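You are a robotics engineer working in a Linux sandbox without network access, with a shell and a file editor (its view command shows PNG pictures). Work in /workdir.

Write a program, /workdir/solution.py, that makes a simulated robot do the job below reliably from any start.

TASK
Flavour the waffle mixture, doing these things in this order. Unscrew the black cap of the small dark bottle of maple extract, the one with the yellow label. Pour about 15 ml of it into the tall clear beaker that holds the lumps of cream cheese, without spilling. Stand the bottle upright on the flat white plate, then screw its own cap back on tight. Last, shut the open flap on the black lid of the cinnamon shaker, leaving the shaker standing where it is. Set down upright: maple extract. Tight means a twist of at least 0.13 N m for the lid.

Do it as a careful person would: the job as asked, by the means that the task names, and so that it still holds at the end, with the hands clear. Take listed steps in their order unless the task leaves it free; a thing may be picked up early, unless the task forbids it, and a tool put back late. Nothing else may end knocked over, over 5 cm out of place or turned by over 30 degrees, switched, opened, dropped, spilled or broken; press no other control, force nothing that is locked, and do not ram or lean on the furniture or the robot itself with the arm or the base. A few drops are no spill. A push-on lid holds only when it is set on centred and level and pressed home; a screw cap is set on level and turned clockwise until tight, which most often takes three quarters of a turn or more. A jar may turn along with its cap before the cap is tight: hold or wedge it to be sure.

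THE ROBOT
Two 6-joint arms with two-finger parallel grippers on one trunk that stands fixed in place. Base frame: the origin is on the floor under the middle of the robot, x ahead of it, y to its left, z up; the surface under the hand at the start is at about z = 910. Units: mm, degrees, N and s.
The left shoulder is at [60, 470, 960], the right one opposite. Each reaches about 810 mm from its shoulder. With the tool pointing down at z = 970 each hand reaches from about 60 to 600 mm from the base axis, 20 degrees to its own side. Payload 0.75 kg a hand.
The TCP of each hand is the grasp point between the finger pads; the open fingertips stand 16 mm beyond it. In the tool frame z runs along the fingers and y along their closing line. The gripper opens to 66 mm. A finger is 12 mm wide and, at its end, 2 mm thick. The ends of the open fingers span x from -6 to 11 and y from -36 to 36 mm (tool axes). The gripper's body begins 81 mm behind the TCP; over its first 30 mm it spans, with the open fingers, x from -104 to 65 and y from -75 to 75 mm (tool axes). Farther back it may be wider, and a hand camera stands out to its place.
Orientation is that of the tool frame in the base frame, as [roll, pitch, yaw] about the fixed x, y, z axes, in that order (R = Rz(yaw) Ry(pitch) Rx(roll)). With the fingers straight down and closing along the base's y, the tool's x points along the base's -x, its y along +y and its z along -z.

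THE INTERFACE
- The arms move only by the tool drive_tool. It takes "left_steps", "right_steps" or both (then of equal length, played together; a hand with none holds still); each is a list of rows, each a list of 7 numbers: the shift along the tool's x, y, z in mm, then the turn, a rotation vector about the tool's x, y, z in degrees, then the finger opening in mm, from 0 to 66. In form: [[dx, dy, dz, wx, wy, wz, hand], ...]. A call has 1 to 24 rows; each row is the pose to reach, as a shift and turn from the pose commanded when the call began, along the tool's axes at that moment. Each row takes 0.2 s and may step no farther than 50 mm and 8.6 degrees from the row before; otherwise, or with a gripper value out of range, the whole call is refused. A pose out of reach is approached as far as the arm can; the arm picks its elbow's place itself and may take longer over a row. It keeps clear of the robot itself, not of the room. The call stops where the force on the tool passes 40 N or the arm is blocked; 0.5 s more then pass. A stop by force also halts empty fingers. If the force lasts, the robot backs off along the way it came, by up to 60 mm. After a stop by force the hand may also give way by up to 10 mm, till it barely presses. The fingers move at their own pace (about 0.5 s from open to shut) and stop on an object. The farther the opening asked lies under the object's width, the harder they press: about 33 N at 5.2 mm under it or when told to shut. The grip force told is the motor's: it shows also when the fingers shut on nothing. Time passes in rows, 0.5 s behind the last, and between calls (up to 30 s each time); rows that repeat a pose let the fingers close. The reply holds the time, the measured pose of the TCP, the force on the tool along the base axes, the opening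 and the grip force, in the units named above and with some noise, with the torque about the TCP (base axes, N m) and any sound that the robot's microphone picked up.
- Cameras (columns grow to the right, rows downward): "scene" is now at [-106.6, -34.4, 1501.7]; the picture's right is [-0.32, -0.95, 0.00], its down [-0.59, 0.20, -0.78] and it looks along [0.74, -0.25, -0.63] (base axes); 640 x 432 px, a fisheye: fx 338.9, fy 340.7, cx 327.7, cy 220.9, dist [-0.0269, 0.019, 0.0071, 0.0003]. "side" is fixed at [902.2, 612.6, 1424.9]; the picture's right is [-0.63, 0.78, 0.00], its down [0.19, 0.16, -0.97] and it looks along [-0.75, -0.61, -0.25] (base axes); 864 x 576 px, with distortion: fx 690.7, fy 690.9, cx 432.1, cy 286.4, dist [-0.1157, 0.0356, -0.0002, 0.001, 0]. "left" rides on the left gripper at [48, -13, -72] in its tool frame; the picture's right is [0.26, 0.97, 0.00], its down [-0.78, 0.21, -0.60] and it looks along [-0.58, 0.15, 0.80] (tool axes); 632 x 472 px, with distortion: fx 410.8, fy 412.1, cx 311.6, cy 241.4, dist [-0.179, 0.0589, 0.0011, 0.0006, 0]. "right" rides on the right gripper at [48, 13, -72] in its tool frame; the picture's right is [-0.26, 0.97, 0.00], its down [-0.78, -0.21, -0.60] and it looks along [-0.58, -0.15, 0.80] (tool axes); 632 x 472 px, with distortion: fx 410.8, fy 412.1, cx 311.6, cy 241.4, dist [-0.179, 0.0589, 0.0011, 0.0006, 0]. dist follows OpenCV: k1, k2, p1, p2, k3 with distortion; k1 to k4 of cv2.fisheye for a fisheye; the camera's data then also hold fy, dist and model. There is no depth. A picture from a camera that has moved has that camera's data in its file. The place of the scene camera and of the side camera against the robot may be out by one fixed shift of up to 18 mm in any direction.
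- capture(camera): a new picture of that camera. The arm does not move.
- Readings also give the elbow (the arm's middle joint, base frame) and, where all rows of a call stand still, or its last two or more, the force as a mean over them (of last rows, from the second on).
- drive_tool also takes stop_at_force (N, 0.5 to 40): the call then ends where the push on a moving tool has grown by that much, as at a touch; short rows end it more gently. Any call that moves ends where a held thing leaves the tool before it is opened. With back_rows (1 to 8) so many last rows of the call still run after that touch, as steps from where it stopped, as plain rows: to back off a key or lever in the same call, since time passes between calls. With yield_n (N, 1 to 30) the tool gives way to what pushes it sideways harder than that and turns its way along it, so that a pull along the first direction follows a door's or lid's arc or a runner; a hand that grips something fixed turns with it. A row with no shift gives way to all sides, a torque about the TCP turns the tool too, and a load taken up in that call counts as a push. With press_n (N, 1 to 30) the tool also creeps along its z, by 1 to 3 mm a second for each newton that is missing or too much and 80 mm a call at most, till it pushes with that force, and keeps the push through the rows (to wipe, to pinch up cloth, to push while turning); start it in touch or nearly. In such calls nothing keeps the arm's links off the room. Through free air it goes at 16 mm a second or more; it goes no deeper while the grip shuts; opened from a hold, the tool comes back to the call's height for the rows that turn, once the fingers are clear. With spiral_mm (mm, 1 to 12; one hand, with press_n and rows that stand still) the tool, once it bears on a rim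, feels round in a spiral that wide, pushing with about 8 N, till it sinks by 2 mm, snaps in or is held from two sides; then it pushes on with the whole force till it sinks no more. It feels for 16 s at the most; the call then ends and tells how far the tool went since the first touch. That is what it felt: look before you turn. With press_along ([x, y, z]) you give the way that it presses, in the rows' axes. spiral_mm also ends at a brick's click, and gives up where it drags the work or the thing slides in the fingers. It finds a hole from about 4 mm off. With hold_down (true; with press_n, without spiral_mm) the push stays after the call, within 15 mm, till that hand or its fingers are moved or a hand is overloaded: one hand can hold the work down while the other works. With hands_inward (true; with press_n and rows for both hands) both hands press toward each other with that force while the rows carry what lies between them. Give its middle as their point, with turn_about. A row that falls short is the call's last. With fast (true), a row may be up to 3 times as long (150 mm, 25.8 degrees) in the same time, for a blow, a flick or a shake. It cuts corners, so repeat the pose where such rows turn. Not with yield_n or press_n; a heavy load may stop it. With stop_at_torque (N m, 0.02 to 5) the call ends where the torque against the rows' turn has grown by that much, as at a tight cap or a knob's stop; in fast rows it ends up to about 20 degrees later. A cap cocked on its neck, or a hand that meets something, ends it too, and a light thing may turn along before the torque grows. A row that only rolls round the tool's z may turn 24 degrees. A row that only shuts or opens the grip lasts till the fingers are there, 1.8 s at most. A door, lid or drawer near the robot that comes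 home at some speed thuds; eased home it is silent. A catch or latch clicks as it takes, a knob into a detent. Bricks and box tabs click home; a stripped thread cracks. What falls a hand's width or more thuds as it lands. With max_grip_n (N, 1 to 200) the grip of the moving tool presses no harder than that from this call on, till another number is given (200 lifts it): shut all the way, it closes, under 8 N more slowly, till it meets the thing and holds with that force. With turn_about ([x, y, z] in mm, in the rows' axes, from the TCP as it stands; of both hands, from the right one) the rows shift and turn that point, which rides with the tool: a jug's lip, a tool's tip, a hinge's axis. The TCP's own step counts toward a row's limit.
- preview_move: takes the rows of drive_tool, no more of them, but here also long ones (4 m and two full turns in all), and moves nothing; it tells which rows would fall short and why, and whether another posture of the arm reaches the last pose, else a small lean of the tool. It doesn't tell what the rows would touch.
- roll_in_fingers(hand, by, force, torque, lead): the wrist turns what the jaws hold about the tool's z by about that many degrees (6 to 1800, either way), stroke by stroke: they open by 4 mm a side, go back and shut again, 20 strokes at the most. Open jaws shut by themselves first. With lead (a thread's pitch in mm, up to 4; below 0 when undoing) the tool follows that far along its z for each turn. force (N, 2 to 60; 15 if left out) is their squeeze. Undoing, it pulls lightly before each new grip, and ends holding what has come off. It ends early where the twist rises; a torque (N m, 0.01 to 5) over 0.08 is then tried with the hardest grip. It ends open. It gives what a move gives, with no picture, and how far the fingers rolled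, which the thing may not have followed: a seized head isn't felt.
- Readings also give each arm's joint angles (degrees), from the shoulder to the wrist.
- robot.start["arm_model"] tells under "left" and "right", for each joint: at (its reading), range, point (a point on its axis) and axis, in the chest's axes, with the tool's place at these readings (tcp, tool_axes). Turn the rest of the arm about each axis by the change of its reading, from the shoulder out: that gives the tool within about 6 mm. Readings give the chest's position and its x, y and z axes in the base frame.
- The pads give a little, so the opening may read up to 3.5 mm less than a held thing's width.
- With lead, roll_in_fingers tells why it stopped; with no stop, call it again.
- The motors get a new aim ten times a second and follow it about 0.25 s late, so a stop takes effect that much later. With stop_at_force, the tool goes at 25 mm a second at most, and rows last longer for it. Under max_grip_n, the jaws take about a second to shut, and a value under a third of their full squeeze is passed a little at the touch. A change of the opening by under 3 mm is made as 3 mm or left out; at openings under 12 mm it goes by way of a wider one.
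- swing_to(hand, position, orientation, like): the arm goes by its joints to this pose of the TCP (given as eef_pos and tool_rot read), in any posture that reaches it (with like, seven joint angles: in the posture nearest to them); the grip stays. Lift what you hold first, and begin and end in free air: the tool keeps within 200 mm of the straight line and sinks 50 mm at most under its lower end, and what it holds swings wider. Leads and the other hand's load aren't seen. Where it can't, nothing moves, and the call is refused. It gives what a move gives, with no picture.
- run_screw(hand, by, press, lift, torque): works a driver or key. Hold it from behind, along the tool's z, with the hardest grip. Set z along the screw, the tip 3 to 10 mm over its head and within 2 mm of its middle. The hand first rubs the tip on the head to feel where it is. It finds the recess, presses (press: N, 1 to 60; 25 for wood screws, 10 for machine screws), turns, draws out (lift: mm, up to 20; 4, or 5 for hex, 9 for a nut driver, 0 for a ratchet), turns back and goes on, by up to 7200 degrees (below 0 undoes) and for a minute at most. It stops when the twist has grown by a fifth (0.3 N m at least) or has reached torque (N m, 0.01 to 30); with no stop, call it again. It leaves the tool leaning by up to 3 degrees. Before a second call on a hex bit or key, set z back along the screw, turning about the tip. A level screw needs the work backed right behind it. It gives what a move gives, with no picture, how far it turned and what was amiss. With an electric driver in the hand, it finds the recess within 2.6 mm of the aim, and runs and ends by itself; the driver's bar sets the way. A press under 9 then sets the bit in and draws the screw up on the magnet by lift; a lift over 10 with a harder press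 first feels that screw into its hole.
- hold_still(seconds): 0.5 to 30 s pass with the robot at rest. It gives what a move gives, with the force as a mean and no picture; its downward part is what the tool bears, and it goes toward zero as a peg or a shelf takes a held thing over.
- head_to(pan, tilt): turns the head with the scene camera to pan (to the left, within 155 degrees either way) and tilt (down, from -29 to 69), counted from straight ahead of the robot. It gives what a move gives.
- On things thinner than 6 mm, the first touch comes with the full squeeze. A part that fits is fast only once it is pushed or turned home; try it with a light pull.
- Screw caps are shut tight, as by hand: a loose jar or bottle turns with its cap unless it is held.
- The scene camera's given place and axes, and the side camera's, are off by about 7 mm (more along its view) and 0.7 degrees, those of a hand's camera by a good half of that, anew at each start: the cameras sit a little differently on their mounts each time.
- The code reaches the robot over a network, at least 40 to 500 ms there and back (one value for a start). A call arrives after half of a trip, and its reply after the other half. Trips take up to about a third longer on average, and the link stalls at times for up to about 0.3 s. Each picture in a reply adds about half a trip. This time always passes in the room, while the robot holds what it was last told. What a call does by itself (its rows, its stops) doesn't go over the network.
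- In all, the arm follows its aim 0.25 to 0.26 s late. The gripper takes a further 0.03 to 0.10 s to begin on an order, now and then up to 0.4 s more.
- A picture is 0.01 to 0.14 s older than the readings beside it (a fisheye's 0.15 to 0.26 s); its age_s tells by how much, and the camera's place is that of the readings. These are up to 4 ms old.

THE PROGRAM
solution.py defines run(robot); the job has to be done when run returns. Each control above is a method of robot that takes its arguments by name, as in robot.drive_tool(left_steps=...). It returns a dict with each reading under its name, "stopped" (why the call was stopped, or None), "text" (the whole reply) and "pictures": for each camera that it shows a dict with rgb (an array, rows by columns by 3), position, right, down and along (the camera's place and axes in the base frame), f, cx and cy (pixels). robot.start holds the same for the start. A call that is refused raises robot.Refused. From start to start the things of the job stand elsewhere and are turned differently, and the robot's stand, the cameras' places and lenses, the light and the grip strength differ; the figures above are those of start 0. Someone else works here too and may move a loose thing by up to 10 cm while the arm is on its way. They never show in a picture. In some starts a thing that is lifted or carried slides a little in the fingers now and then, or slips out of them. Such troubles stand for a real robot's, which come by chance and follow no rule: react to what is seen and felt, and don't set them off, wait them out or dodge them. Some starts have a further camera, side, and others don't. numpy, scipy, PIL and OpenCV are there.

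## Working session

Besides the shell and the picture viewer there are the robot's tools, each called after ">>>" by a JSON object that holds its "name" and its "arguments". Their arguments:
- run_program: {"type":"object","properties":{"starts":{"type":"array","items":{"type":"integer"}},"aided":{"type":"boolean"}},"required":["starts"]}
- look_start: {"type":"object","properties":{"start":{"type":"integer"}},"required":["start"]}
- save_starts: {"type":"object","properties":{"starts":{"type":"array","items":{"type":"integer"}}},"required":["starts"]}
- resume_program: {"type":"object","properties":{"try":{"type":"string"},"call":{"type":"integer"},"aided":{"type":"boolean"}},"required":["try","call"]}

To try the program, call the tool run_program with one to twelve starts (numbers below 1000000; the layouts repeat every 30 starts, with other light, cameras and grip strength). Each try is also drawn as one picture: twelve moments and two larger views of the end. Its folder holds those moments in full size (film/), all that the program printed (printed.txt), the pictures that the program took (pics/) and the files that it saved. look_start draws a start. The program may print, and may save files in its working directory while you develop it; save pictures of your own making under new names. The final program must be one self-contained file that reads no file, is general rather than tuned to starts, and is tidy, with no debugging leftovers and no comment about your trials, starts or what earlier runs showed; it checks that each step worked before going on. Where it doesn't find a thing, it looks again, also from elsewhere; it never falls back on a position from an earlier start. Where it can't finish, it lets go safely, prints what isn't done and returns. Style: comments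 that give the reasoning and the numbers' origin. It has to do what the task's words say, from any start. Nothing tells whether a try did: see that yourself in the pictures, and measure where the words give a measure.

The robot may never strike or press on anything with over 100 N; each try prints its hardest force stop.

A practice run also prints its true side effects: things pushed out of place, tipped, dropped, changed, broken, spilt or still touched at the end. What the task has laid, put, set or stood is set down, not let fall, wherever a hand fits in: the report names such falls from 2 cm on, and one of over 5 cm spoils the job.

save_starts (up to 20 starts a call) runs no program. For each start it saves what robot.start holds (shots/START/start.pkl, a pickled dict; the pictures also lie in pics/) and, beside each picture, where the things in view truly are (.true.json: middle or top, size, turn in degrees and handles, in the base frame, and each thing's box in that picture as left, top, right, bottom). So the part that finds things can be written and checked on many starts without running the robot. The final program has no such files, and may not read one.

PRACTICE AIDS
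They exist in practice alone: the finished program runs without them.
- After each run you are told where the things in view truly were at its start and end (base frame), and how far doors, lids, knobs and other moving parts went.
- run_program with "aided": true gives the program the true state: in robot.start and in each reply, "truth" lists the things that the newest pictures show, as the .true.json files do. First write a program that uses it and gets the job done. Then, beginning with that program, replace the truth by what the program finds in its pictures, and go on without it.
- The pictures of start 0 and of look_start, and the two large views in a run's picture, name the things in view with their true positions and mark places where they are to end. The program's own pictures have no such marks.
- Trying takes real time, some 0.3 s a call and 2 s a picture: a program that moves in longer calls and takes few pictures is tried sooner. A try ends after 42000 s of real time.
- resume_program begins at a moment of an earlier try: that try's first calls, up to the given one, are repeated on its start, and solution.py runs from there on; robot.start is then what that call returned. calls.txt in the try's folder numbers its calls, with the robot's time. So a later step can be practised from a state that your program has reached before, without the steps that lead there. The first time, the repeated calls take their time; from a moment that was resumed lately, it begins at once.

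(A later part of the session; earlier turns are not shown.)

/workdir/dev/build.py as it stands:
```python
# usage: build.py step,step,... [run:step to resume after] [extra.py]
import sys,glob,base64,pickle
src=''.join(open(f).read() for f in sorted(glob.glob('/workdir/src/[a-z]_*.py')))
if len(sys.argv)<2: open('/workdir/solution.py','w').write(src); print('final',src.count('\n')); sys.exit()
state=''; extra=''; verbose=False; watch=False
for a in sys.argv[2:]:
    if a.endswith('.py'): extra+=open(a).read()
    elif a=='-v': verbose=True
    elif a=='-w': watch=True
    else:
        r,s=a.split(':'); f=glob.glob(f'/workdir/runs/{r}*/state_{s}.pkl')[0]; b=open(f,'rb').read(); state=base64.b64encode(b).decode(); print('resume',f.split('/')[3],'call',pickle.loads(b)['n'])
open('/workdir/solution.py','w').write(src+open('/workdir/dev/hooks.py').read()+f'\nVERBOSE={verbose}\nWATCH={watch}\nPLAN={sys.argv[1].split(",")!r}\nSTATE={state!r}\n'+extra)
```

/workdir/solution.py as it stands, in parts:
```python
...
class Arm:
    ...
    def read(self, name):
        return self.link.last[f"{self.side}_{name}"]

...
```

```bash
cd /workdir; cat src/c_arm.py; cat dev/x15.py dev/x4.py dev/x8.py
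```

```text
# -------------------------------------------------------------------------------------- arms

JOINTS = [0, 1, 3, 4, 5, 6]  # of the seven readings, the third is a joint that these arms lack
OPEN = 66.0
# Spheres (x, y, z, radius) in tool axes round the given gripper body, its camera and the wrist.
HAND = [(0, -52, -101, 25), (0, 52, -101, 25), (0, 0, -105, 30), (-42, 0, -108, 30),
        (-76, 0, -108, 32), (50, 0, -92, 30), (0, 0, -145, 45), (0, 0, -195, 45)]


class Link:
    """The robot, with its newest readings kept at hand."""

    def __init__(self, robot):
        self.robot, self.last, self.heard = robot, robot.start, set()

    def call(self, name, **arguments):
        reply = getattr(self.robot, name)(**arguments)
        if "clock" in reply:
            self.last = reply
        for line in reply["text"].splitlines():
            if line.startswith("heard"):
                self.heard.update(sound for sound in ("click", "thud") if sound in line)
        return reply

    def look(self, camera):
        return View(self.call("capture", camera=camera)["pictures"][camera])


class Arm:
    """One arm. It is commanded in its joints, through rows that follow the joints' path, so that
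    the wrist's roll and the elbow never take a surprising way round."""

    def __init__(self, link, side):
        self.link, self.side = link, side
        model = link.robot.start["arm_model"][side]
        chest = np.array(link.last["chest position"], float)
        chest_axes = np.array(link.last["chest axes"], float)
        self.zero = np.array(model["at"], float)[JOINTS]
        self.limits = np.array(model["range"], float)[JOINTS]
        self.pivots = chest + np.array(model["point"], float)[JOINTS] @ chest_axes
        self.hinges = unit(np.array(model["axis"], float)[JOINTS] @ chest_axes)
        self.tool = (chest + np.array(model["tcp"], float) @ chest_axes,
                     Rotation.from_matrix((np.array(model["tool_axes"], float) @ chest_axes).T).as_matrix())
        self.shoulder = self.pivots[1]
        self.askew = np.zeros(6)  # how far each joint truly stands beyond its reading
        self.order = self.joints  # the joint angles last commanded
        # By how much the order has to lead each joint as its angle falls (row 0) or grows
        # (row 1). Only the shoulder, lifting the arm, sticks by much; the rest is learnt.
        self.lead = np.array([[-0.2, -1.5, -0.3, 0, -0.2, 0], [0.2, 0, 0, 0, 0, 0]])
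        self.opening = OPEN  # as last commanded
        camera = View(link.robot.start["pictures"][side])
        self.eye, self.eye_axes = (camera.eye - self.tcp) @ self.axes, camera.axes @ self.axes
        self.eye_trust = 0.5
        self.load = []  # spheres like HAND, round what the fingers hold

    def read(self, name):
        return self.link.last[f"{self.side}_{name}"]

    @property
    def joints(self):
        """The joint readings, sharpened by the tool's reading, which is the steadier."""
        axes = Rotation.from_euler("xyz", self.read("tool_rot"), degrees=True).as_matrix()
        rough = np.array(self.read("joint angles"))[JOINTS]
        return self.solve(np.array(self.read("eef_pos")), axes, rough, 4, 10)[0] + self.askew

    @property
    def tcp(self):
        return self.forward(self.joints)[0]

    @property
    def axes(self):
        return self.forward(self.joints)[1]

    @property
    def gap(self):
        return self.read("finger_gap")

    def azimuth(self, point):
        return bearing(point - self.shoulder)

    def look(self):
        """The camera is up to 10 mm off its given place. The open fingers, which it has in view,
        tell by how much, as soon as they stand out against something pale."""
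        view, tcp, axes = self.link.look(self.side), self.tcp, self.axes
        view.eye, view.axes = tcp + axes @ self.eye, self.eye_axes @ axes.T
        if self.gap > OPEN - 2 and self.eye_trust < 0.93:
            offset, score = view.finger_offset(tcp, axes, self.gap)
            if score > self.eye_trust:
                self.eye, self.eye_trust = self.eye - offset, score
                view.eye = tcp + axes @ self.eye
        view.hide_fingers(tcp, axes, self.gap)
        return view

    def in_hand(self, thing):
        return Found((thing.foot - self.tcp) @ self.axes, thing.axis @ self.axes, thing.score)

    def in_room(self, thing):
        return Found(self.tcp + self.axes @ thing.foot, self.axes @ thing.axis, thing.score)

    def plumb(self, standing):
        """What stands on the counter is upright, so its seeming lean is the wrist's unread one.
        Takes that into account from now on, and gives the thing's place anew."""
        seen, hinges = self.in_hand(standing), self.forward(self.joints)[3]
        change = np.zeros(6)
        change[3:5] = np.linalg.lstsq(hinges[3:5, :2].T, vector(between(standing.axis, UP))[:2], rcond=0.3)[0]
        self.askew, self.order = self.askew + change, self.order + change
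        return self.in_room(seen)

    def forward(self, joints):
        """The tool's place and axes, and each joint's pivot and hinge, for one posture or many."""
        steps = matrix((self.hinges * (joints - self.zero)[..., None]).reshape(-1, 3))
        steps = np.moveaxis(steps.reshape(joints.shape + (3, 3)), -3, 0)
        turn, shift, pivots, hinges = np.eye(3), 0.0, [], []
        for pivot, hinge, step in zip(self.pivots, self.hinges, steps):
            shift = shift + turn @ pivot
            turn = turn @ step
            pivots.append(shift + 0 * turn[..., 0])
            hinges.append(turn @ hinge)
            shift = shift - turn @ pivot
        return turn @ self.tool[0] + shift, turn @ self.tool[1], np.stack(pivots, -2), np.stack(hinges, -2)

    def solve(self, tcp, axes, joints, rounds=40, damping=4, lever=200, free=1):
        """Damped least squares from the given joints, of which only the free ones move.
        A radian of the tool's turn counts as lever mm; 200 is the hand's length."""
        for _ in range(rounds):
            place, turn, pivots, hinges = self.forward(joints)
            error = np.r_[tcp - place, lever * np.radians(vector(axes @ turn.T))]
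            if norm(error) < 0.02:
                break
            slopes = np.vstack([np.cross(hinges, place - pivots).T, lever * hinges.T]) * free
            step = np.degrees(slopes.T @ np.linalg.solve(slopes @ slopes.T + damping ** 2 * np.eye(6), error))
            joints = joints + step / max(1, np.abs(step).max() / 20)
        return joints, norm(error)

    def posture(self, tcp, axes, near=None):
        """Elbow-up joint angles for a pose, with the wrist nearest to near's; None if out of reach."""
        near = self.order if near is None else near
        wrist = tcp - 200 * axes[:, 2]
        turn = self.zero[0] + self.hinges[0, 2] * self.azimuth(wrist)
        joints, error = self.solve(tcp, axes, np.array([turn, 0, 95, 0, near[4], near[5]]))
        if abs(joints[5]) > 174:
            joints[5] -= math.copysign(360, joints[5])
        # The elbow is straight at 11 degrees; near that the arm cannot correct its sag.
        usable = (np.all((joints > self.limits[:, 0] + 1) & (joints < self.limits[:, 1] - 1))
                  and joints[2] > 24 and abs(joints[3]) < 80)
        return joints if error < 0.5 and usable else None

    def reaches(self, tcp, axes):
        return self.posture(tcp, axes) is not None

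    def leaning(self, tcp, axes):
        """A pose in free air, with the fingers tipped outward if it is out of reach otherwise."""
        tipped = (matrix(angle * heading(self.azimuth(tcp) - 90)) @ axes for angle in range(0, 16, 3))
        return tcp, next((other for other in tipped if self.reaches(tcp, other)), axes)

    def needed(self, tcp, axes, near=None):
        joints = self.posture(tcp, axes, near)
        if joints is None:
            raise Trouble(f"the {self.side} hand cannot reach {np.round(tcp).tolist()}")
        return joints

    def clearance(self, joints, obstacles):
        """Least distance of forearm, hand and load from upright cylinders (x, y, radius, top)."""
        tcp, axes, pivots, _ = self.forward(np.atleast_2d(joints))
        fingers = [(2, side * (self.gap / 2 + 0.8 * radius - 4), z, radius) for side in (-1, 1)
                   for z, radius in ((8, 10), (-14, 14), (-40, 18), (-66, 22))]
        local = np.array(fingers + HAND + self.load, float)
        forearm = [pivots[:, [4]] + share * (pivots[:, [2]] - pivots[:, [4]]) for share in (0.2, 0.4, 0.6)]
        centres = np.concatenate([tcp[:, None] + local[:, :3] @ axes.transpose(0, 2, 1), *forearm], 1)
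        obstacles = np.array(obstacles, float)
        aside = np.linalg.norm(centres[..., None, :2] - obstacles[:, :2], axis=-1) - obstacles[:, 2]
        above = centres[..., None, 2] - obstacles[:, 3]
        distance = np.where((aside > 0) & (above > 0), np.hypot(aside, above), np.maximum(aside, above))
        return (distance.min(-1) - np.r_[local[:, 3], 45, 45, 45]).min(-1)

    def drive(self, *waypoints, speed=150.0, turn=40.0, rest=0, **options):
        """Command a path through joint waypoints; speed in mm/s, turn in degrees/s."""
        path = [self.order]
        for goal in waypoints:
            places, turns = self.forward(np.linspace(path[-1], goal, 9))[:2]
            seconds = 8 * max(np.linalg.norm(np.diff(places, axis=0), axis=1).max() / speed,
                              np.linalg.norm(vector(turns[:-1].transpose(0, 2, 1) @ turns[1:]), axis=1).max() / turn)
            path += list(np.linspace(path[-1], goal, max(1, math.ceil(seconds / 0.2)) + 1)[1:])
        path = np.array(path[1:] + [path[-1]] * rest)
        for first in range(0, len(path), 24):
            tcp, axes = self.forward(self.order - self.askew)[:2]
            places, turns = self.forward(path[first:first + 24] - self.askew)[:2]
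            rows = np.column_stack([(places - tcp) @ axes, vector(axes.T @ turns), np.full(len(places), self.opening)])
            reply = self.link.call("drive_tool", **{f"{self.side}_steps": rows.tolist()}, **options)
            self.order = path[first:first + 24][-1]
            if self.fell_short(reply):
                return False
        return True

    def fell_short(self, reply):
        if not reply["stopped"] and "out of reach" not in reply["text"]:
            return False
        self.order = self.joints
        if "left the tool" in reply["text"]:
            raise Lost(f"the {self.side} hand has lost what it held")
        return True

    def move(self, *waypoints, stops=3, **how):
        """Drive through free air, with the order leading each joint by what its friction needs.
        With the arm stretched, that friction alone can read as 40 N; then the move is taken up again."""
        now = self.joints
        change = waypoints[-1] - (now, *waypoints)[-2]
        way, moving = ((change > 0).astype(int), np.arange(6)), np.abs(change) > 0.02
        lead = np.where(moving, self.lead[way], self.order - now)
        if self.drive(*(joints + lead for joints in waypoints), **how):
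            self.lead[way] += moving * np.clip(self.order - self.joints - self.lead[way], -0.6, 0.6)
        elif stops and self.order[2] < 65:
            detours = [norm(self.order - a) + norm(self.order - b) - norm(a - b)
                       for a, b in zip((now, *waypoints), waypoints)]
            self.move(*waypoints[np.argmin(detours):], stops=stops - 1, speed=40)
        else:
            raise Trouble(f"the {self.side} arm was stopped on its way")

    def swing(self, joints, splits=2):
        """For moves that straighten the wrist on the way, where rows would stall. A swing for
        which the robot finds no way is made in halves."""
        tcp, axes = self.forward(joints - self.askew)[:2]
        try:
            reply = self.link.call("swing_to", hand=self.side, position=tcp.tolist(),
                                   orientation=Rotation.from_matrix(axes).as_euler("xyz", degrees=True).tolist(),
                                   like=np.insert(joints - self.askew, 2, 0).tolist())
        except self.link.robot.Refused:
            if not splits:
                raise
            self.swing((self.joints + joints) / 2, splits - 1)
            return self.swing(joints, splits - 1)
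        self.order = np.array(joints)
        if self.fell_short(reply):
            raise Trouble(f"the {self.side} arm was stopped on its way")

    def go(self, tcp, axes, within=4.0, **how):
        """Along a straight line to a pose nearby, and on to within so many mm of it."""
        start, joints, goal = self.tcp, self.joints, self.needed(tcp, axes)
        shares = np.linspace(0, 1, 2 + int(norm(tcp - start) / 60))[1:]
        on_way = joints + shares[:, None] * (goal - joints)
        self.move(*(self.solve(start + share * (tcp - start), self.forward(guess)[1], guess)[0]
                    for share, guess in zip(shares, on_way)), **how)
        self.trim(tcp, axes, within)

    def trim(self, tcp, axes, within):
        """The shoulder sticks too much for small steps, so these are left to the other joints and
        the last millimetres to the wrist, at the cost of a slight lean."""
        for _ in range(5):
            miss = tcp - self.tcp
            if norm(miss[:2]) < within and abs(miss[2]) < max(within, 2):
                break
            if norm(miss) > 5:
                self.move(self.solve(tcp, axes, self.joints)[0])
            else:
                arm = norm(miss[:2]) > 2.5 or abs(miss[2]) > max(within, 2)
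                self.move(self.solve(tcp, axes, self.joints, 3, lever=40, free=[arm, 0, arm, 1, 1, 1])[0])

    def travel(self, goal, obstacles, speed=150.0):
        """To a posture, 35 mm clear of everything where the two ends leave that much: the places
        of things and the hand's own are each good to about 15 mm."""
        start = self.joints

        def judge(vias):
            points = np.array([start, *vias, goal])
            path = np.concatenate([np.linspace(a, b, 16) for a, b in zip(points, points[1:])])
            clear = self.clearance(path, obstacles)
            strides = np.linalg.norm(np.diff(self.forward(path)[0], axis=0), axis=1)
            lawful = np.all((vias > self.limits[:, 0] + 1) & (vias < self.limits[:, 1] - 1) & (vias[:, [2]] > 24))
            return strides @ (1 + np.maximum(35 - clear[1:], 0) ** 2 / 20) if lawful else np.inf, clear

        vias = np.linspace(start, goal, 4)[1:3]
        cost, clear = judge(vias)
        enough = min(35, clear[0], clear[-1])
        direct = clear.min() > enough - 1
        random = np.random.default_rng(0)
        for spread in [] if direct else np.geomspace(25, 2, 300):
            # The wrist undoes what shoulder and elbow add to the pitch, so a load stays upright.
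            a, b, c = random.normal(0, spread, (3, 2)) * (random.random(2) < 0.7)
            other = vias + np.column_stack([a, b, c, 0 * a, -b - c, 0 * a])
            if (verdict := judge(other))[0] < cost:
                vias, (cost, clear) = other, verdict
        if clear.min() < min(15, enough - 5):
            raise Trouble(f"the {self.side} hand finds no clear way")
        route = [goal] if direct else [*vias, goal]
        if all(start[4] * joints[4] > 0 for joints in route):
            self.move(*route, speed=speed)
        else:
            for joints in route:
                self.swing(joints)

    def shift(self, offset, roll=0.0, **how):
        """Change the order as it stands, with no regard to friction: for moves in contact."""
        tcp, axes = self.forward(self.order)[:2]
        return self.drive(self.solve(tcp + offset, axes, self.order)[0] + self.rolled(roll), **how)

    def rolled(self, angle):
        """The change of the joints that rolls the tool about its z."""
        return np.r_[np.zeros(5), angle * np.sign(self.hinges[5] @ self.tool[1][:, 2])]

    def roll_to(self, joint_angle):
        self.drive(np.r_[self.order[:5], joint_angle], turn=110)

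    def shoulder_step(self):
        """The change of the shoulder alone that lowers the hand by 1 mm. It moves on a slight arc,
        but without the sideways scatter of the other joints' friction."""
        return np.array([0, math.degrees(1 / norm(flat(self.tcp - self.shoulder))), 0, 0, 0, 0])

    def on_arc(self, joints, height):
        """The pose, so much higher, from which the shoulder alone brings the hand to a posture."""
        return self.forward(joints - height * self.shoulder_step())[:2]

    def descend(self, tcp, axes, within, **how):
        """Like go, but true in height too, where trimming up and down overshoots by 4 mm."""
        self.go(*self.on_arc(self.needed(tcp, axes), 5), within, **how)
        self.sink_to(tcp[2] - 0.5)

    def sink_to(self, height):
        for _ in range(8):
            if self.tcp[2] < height + 1.5:
                break
            self.drive(self.order + min(self.tcp[2] - height, 6) * self.shoulder_step())

    def pressing(self):
        """The downward push. The elbow's friction makes the force reading jump along the line from
        shoulder to wrist, by 20 N in a stretched arm, so only the part across that line is used."""
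        force, line = np.array(self.read("force")), self.forward(self.joints)[2][4] - self.shoulder
        return force[2] - line[2] * (force @ flat(line)) / norm(flat(line)) ** 2

    def lower(self, most, by_shoulder=False):
        """Go on downward till something bears the hand, which then stays put and falls behind its
        order. 5 mm behind are about 6 N, and more than a free joint's scatter. Where the load slides
        up between the fingers instead, the force tells; sinking freely it reads about 7 N."""
        tcp, axes = self.forward(self.order)[:2]
        step = self.shoulder_step() if by_shoulder else self.solve(tcp - UP, axes, self.order)[0] - self.order
        height, ordered, sunk = self.tcp[2], 0, [0]
        for count in range(int(most / 3) + 12):
            stuck = sunk[-1] < 1 and count < 5  # up to 15 mm of order go into breaking the shoulder free
            self.drive(self.order + 3 * step)
            sunk.append(height - self.tcp[2])
            ordered = sunk[-1] if stuck else ordered + 3
            if (ordered - sunk[-1] > 5 and sunk[-1] - sunk[-3] < 1.5) or self.pressing() > 19:
                self.drive(self.order - np.clip(ordered - sunk[-1] - 2, 1, 6) * step)
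                return True
            if sunk[-1] > most:
                break
        return False

    def push(self, more, roll=0.0, **how):
        """Push straight down by so many newtons more. Ordering a lower place would also push
        sideways, so each joint is wound up by its own share; they take up to 6 N m to the degree."""
        tcp, _, pivots, hinges = self.forward(self.joints)
        levers = np.cross(hinges, tcp - pivots) @ -UP / 1000
        return self.drive(self.order + more * levers / 6 + self.rolled(roll), **how)

    def bear_down(self, force, roll=0.0):
        """One step toward a steady push with this force."""
        return self.push(np.clip(force - self.pressing(), -12, 9), roll)

    def set_fingers(self, opening):
        self.opening = opening
        self.drive(self.order, rest=2)
        if opening:
            self.load = []

    def holds(self, width):
        """The pads give, and the fingers bend round what lies deep between them."""
        return 0.78 * width < self.gap < width + 2

    def check_hold(self, width):
        if not self.holds(width):
            raise Lost(f"the {self.side} hand has lost what it held")

def slip(job):
    arm=job.right; mv=Arm.move; rng=np.random.default_rng(int(abs(job.seen['plate'][0])*1000))
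    def _m(self,*w,**k):
        P=np.array([self.joints,*w]); path=np.concatenate([np.linspace(a,b,20) for a,b in zip(P,P[1:])]); T=self.forward(path)[0]
        if self is not arm or norm(T[-1]-T[0])<100 or self.gap>30 or not self.load: return mv(self,*w,**k)
        Arm.move=mv
        i=rng.choice(np.where((T[:,0]>320)&(np.linalg.norm(T-T[0],axis=1)>90))[0]); j=max(0,int(np.where(np.linalg.norm(T[:i]-T[i],axis=1)>85)[0].max()))
        lead=self.order-self.joints
        self.drive(*(x+lead for x in (*w[:j//20],path[j])),speed=120)
        c=Link.call
        def _o(s,name,**kw):
            for r in kw['right_steps'][-2:]: r[6]=32
            return c(s,name,**kw)
        Link.call=_o; self.drive(path[i]+lead,speed=120); Link.call=c
        self.opening=32; self.link.call('hold_still',seconds=1); self.link.look('scene'); print('SLIP',DEV['n'],self.tcp,tru('lid'))
        raise Lost('test')
    Arm.move=_m
_br=Job.barest_roll
def _br2(self,*a):
    r=_br(self,*a); print('   barest',r,tru('lid')); return r
Job.barest_roll=_br2
_rt=Job.right_cap
def _rt2(self):
    r=_rt(self); self.link.look('right'); print('STEP',DEV['n'],r,tru('lid')); return r
Job.right_cap=_rt2
_gc=Job.grip_cap
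def _gc2(self,c,w):
    print('   GRIP',np.round(w),c.axis); return _gc(self,c,w)
Job.grip_cap=_gc2
_rc=Job.recover_cap
def _rc2(self):
    print('RECOVER',DEV['n'],self.right.tcp); _rc(self); self.link.look('right'); print('RECOVERED',DEV['n'],self.cap,tru('lid'))
Job.recover_cap=_rc2
def finish(job):
    job.withdraw(45); job.see_bottle(CAPPED,Found(job.stood,UP,1.0),True); job.go_home(job.right)
def fetch_cap(job): job.pick_cap(); job.set_cap_on()
def capshot(job):
    a=job.right; v=a.look(); b=a.in_room(job.hanging); f=a.in_hand(v.find(CAP,b.foot-4*UP,5,lean=3,rise=10)); print('cap in hand',f.foot,f.axis*57.3,'believed',job.hanging.foot,tru())
def t(job): job.link.look('scene'); print(tru()); show(job.right)
def prep(job):
    job.link.call("head_to", pan=HEAD[0], tilt=HEAD[1]); job.link.call("hold_still", seconds=0.5); job.survey(*THINGS)
_ll=Job.look_at_lid
def _ll2(self):
    r=_ll(self); print('   lid',r[0],'forward %.0f size %.2f'%(bearing(r[1]),norm(r[1])),'pitch %.0f'%math.degrees(math.asin(-r[2][2,2])),[(k,t['centre']) for k,t in DEV['truth'].items() if 'flap' in k or 'shaker cap' in k]); return r
Job.look_at_lid=_ll2
def relook(job): job.look_at_lid()

_hc=Job.hang_cap
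def _hc2(self,b): _hc(self,b); print('   hang_cap %.1f'%b)
Job.hang_cap=_hc2
_hb=Job.hand_back
def _hb2(self): _hb(self); print('   handed back',DEV['n'],DEV['t'],self.right.tcp,tru())
Job.hand_back=_hb2
_tip=Job.tip
def _tip2(self,d): t=_time.time(); _tip(self,d); print('   tip',DEV['n'],'t',DEV['t'],'tilt %.1f'%self.tilt(),'real %d'%(_time.time()-t),tru('maple extract bottle'))
Job.tip=_tip2
_at=View.at
def _at2(self,im,P):
    r=_at(self,im,P)
    if P.shape==(96,131,3):
        if 'empty' not in DEV or DEV['empty'][0] is not P: DEV['empty']=(P,r)
        else:
            e=DEV['empty'][1]; b=.25*(r<.55*e).sum(0)[np.isfinite(e).all(0)]; print('      band',DEV['n'],np.percentile(b,[10,25,50,75]),'mean %.1f'%b.mean(),'seen %.2f'%np.isfinite(e).all(0).mean())
    return r
View.at=_at2

_sd=Job.set_down
def _sd2(self,*a):
    r=_sd(self,*a); print('   stood',r); return r
Job.set_down=_sd2
_co=Job.centre_on
def _co2(self,shape,b,grip,standing=False):
    n=DEV['n']; t=self.right.tcp; r=_co(self,shape,b,grip,standing); s=self.right.in_hand(r)
    print('   centred',SHAPES[id(shape)],'calls',DEV['n']-n,'moved',self.right.tcp-t,'miss',s.point(grip),'lean',s.axis[:2]*57.3,'sc %.2f'%r.score); return r
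Job.centre_on=_co2
_fm=Job.find_mouth
def _fm2(self):
    s=self.stood; r=_fm(self); DEV['mouth']=r; print('   mouth moved',(self.stood-s)@self.down(s,UNWOUND)); return r
Job.find_mouth=_fm2
_cd=Job.cap_depth
def _cd2(self):
    r=_cd(self); print('   seen_depth %.1f'%r); return r
Job.cap_depth=_cd2
_sc=Job.set_cap_on
def _sc2(self):
    _sc(self); print('   seated depth %.1f'%(self.right.tcp[2]-self.stood[2]-79)); self.link.look('scene'); print('== set_cap_on',DEV['n'],tru()); print('   mouth err',((self.right.tcp-DEV['mouth'])@self.right.axes)[:2])
Job.set_cap_on=_sc2

def trace(job):
    c=Link.call
    def _t(self,name,**kw):
        r=c(self,name,**kw)
        if 'clock' in r: print('    ~',DEV['n'],'L',job.left.tcp,job.left.axes[:,0]*57.3,'R',job.right.tcp,job.right.gap,tru('maple extract bottle'))
        return r
    Link.call=_t
    s=Arm.set_fingers
    def _s(self,o):
        if o==0: self.link.look('right'); self.link.look('left')
        s(self,o)
    Arm.set_fingers=_s

_lal=Job.look_at_load
def _lal2(self):
    r=_lal(self); print('   load slid %.1f'%r,self.hanging.foot,self.hanging.axis*57.3,tru('maple extract bottle')); return r
Job.look_at_load=_lal2
_cg=Job.choose_grasp
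def _cg2(self,*a):
    t=_time.process_time(); r=_cg(self,*a); print('   way',r,'cpu %.1f'%(_time.process_time()-t),'bias',self.bias); return r
Job.choose_grasp=_cg2

_fl=View.find_lying
def _fl2(self,shape,c,reach):
    t=_time.process_time(); f=_fl(self,shape,c,reach); FINDS.append((DEV['pic'],'CAPPED',c,f.foot,f.axis,f.score))
    print('   lying',DEV['pic'],'%.2f'%f.score,f.point(47),'d',f.point(47)-c,'az %.0f up %.0f'%(bearing(f.axis),f.axis[2]*57.3),'cpu %.0f'%(_time.process_time()-t),tru()); return f
View.find_lying=_fl2
```

```bash
cd /workdir; python3 dev/build.py fetch_bottle,hand_to_left,unscrew,slip,park_cap dev/x4.py dev/x8.py dev/x15.py; python3 -c "import ast;ast.parse(open('solution.py').read())"; wc -l solution.py
```

```text
2029 solution.py
```

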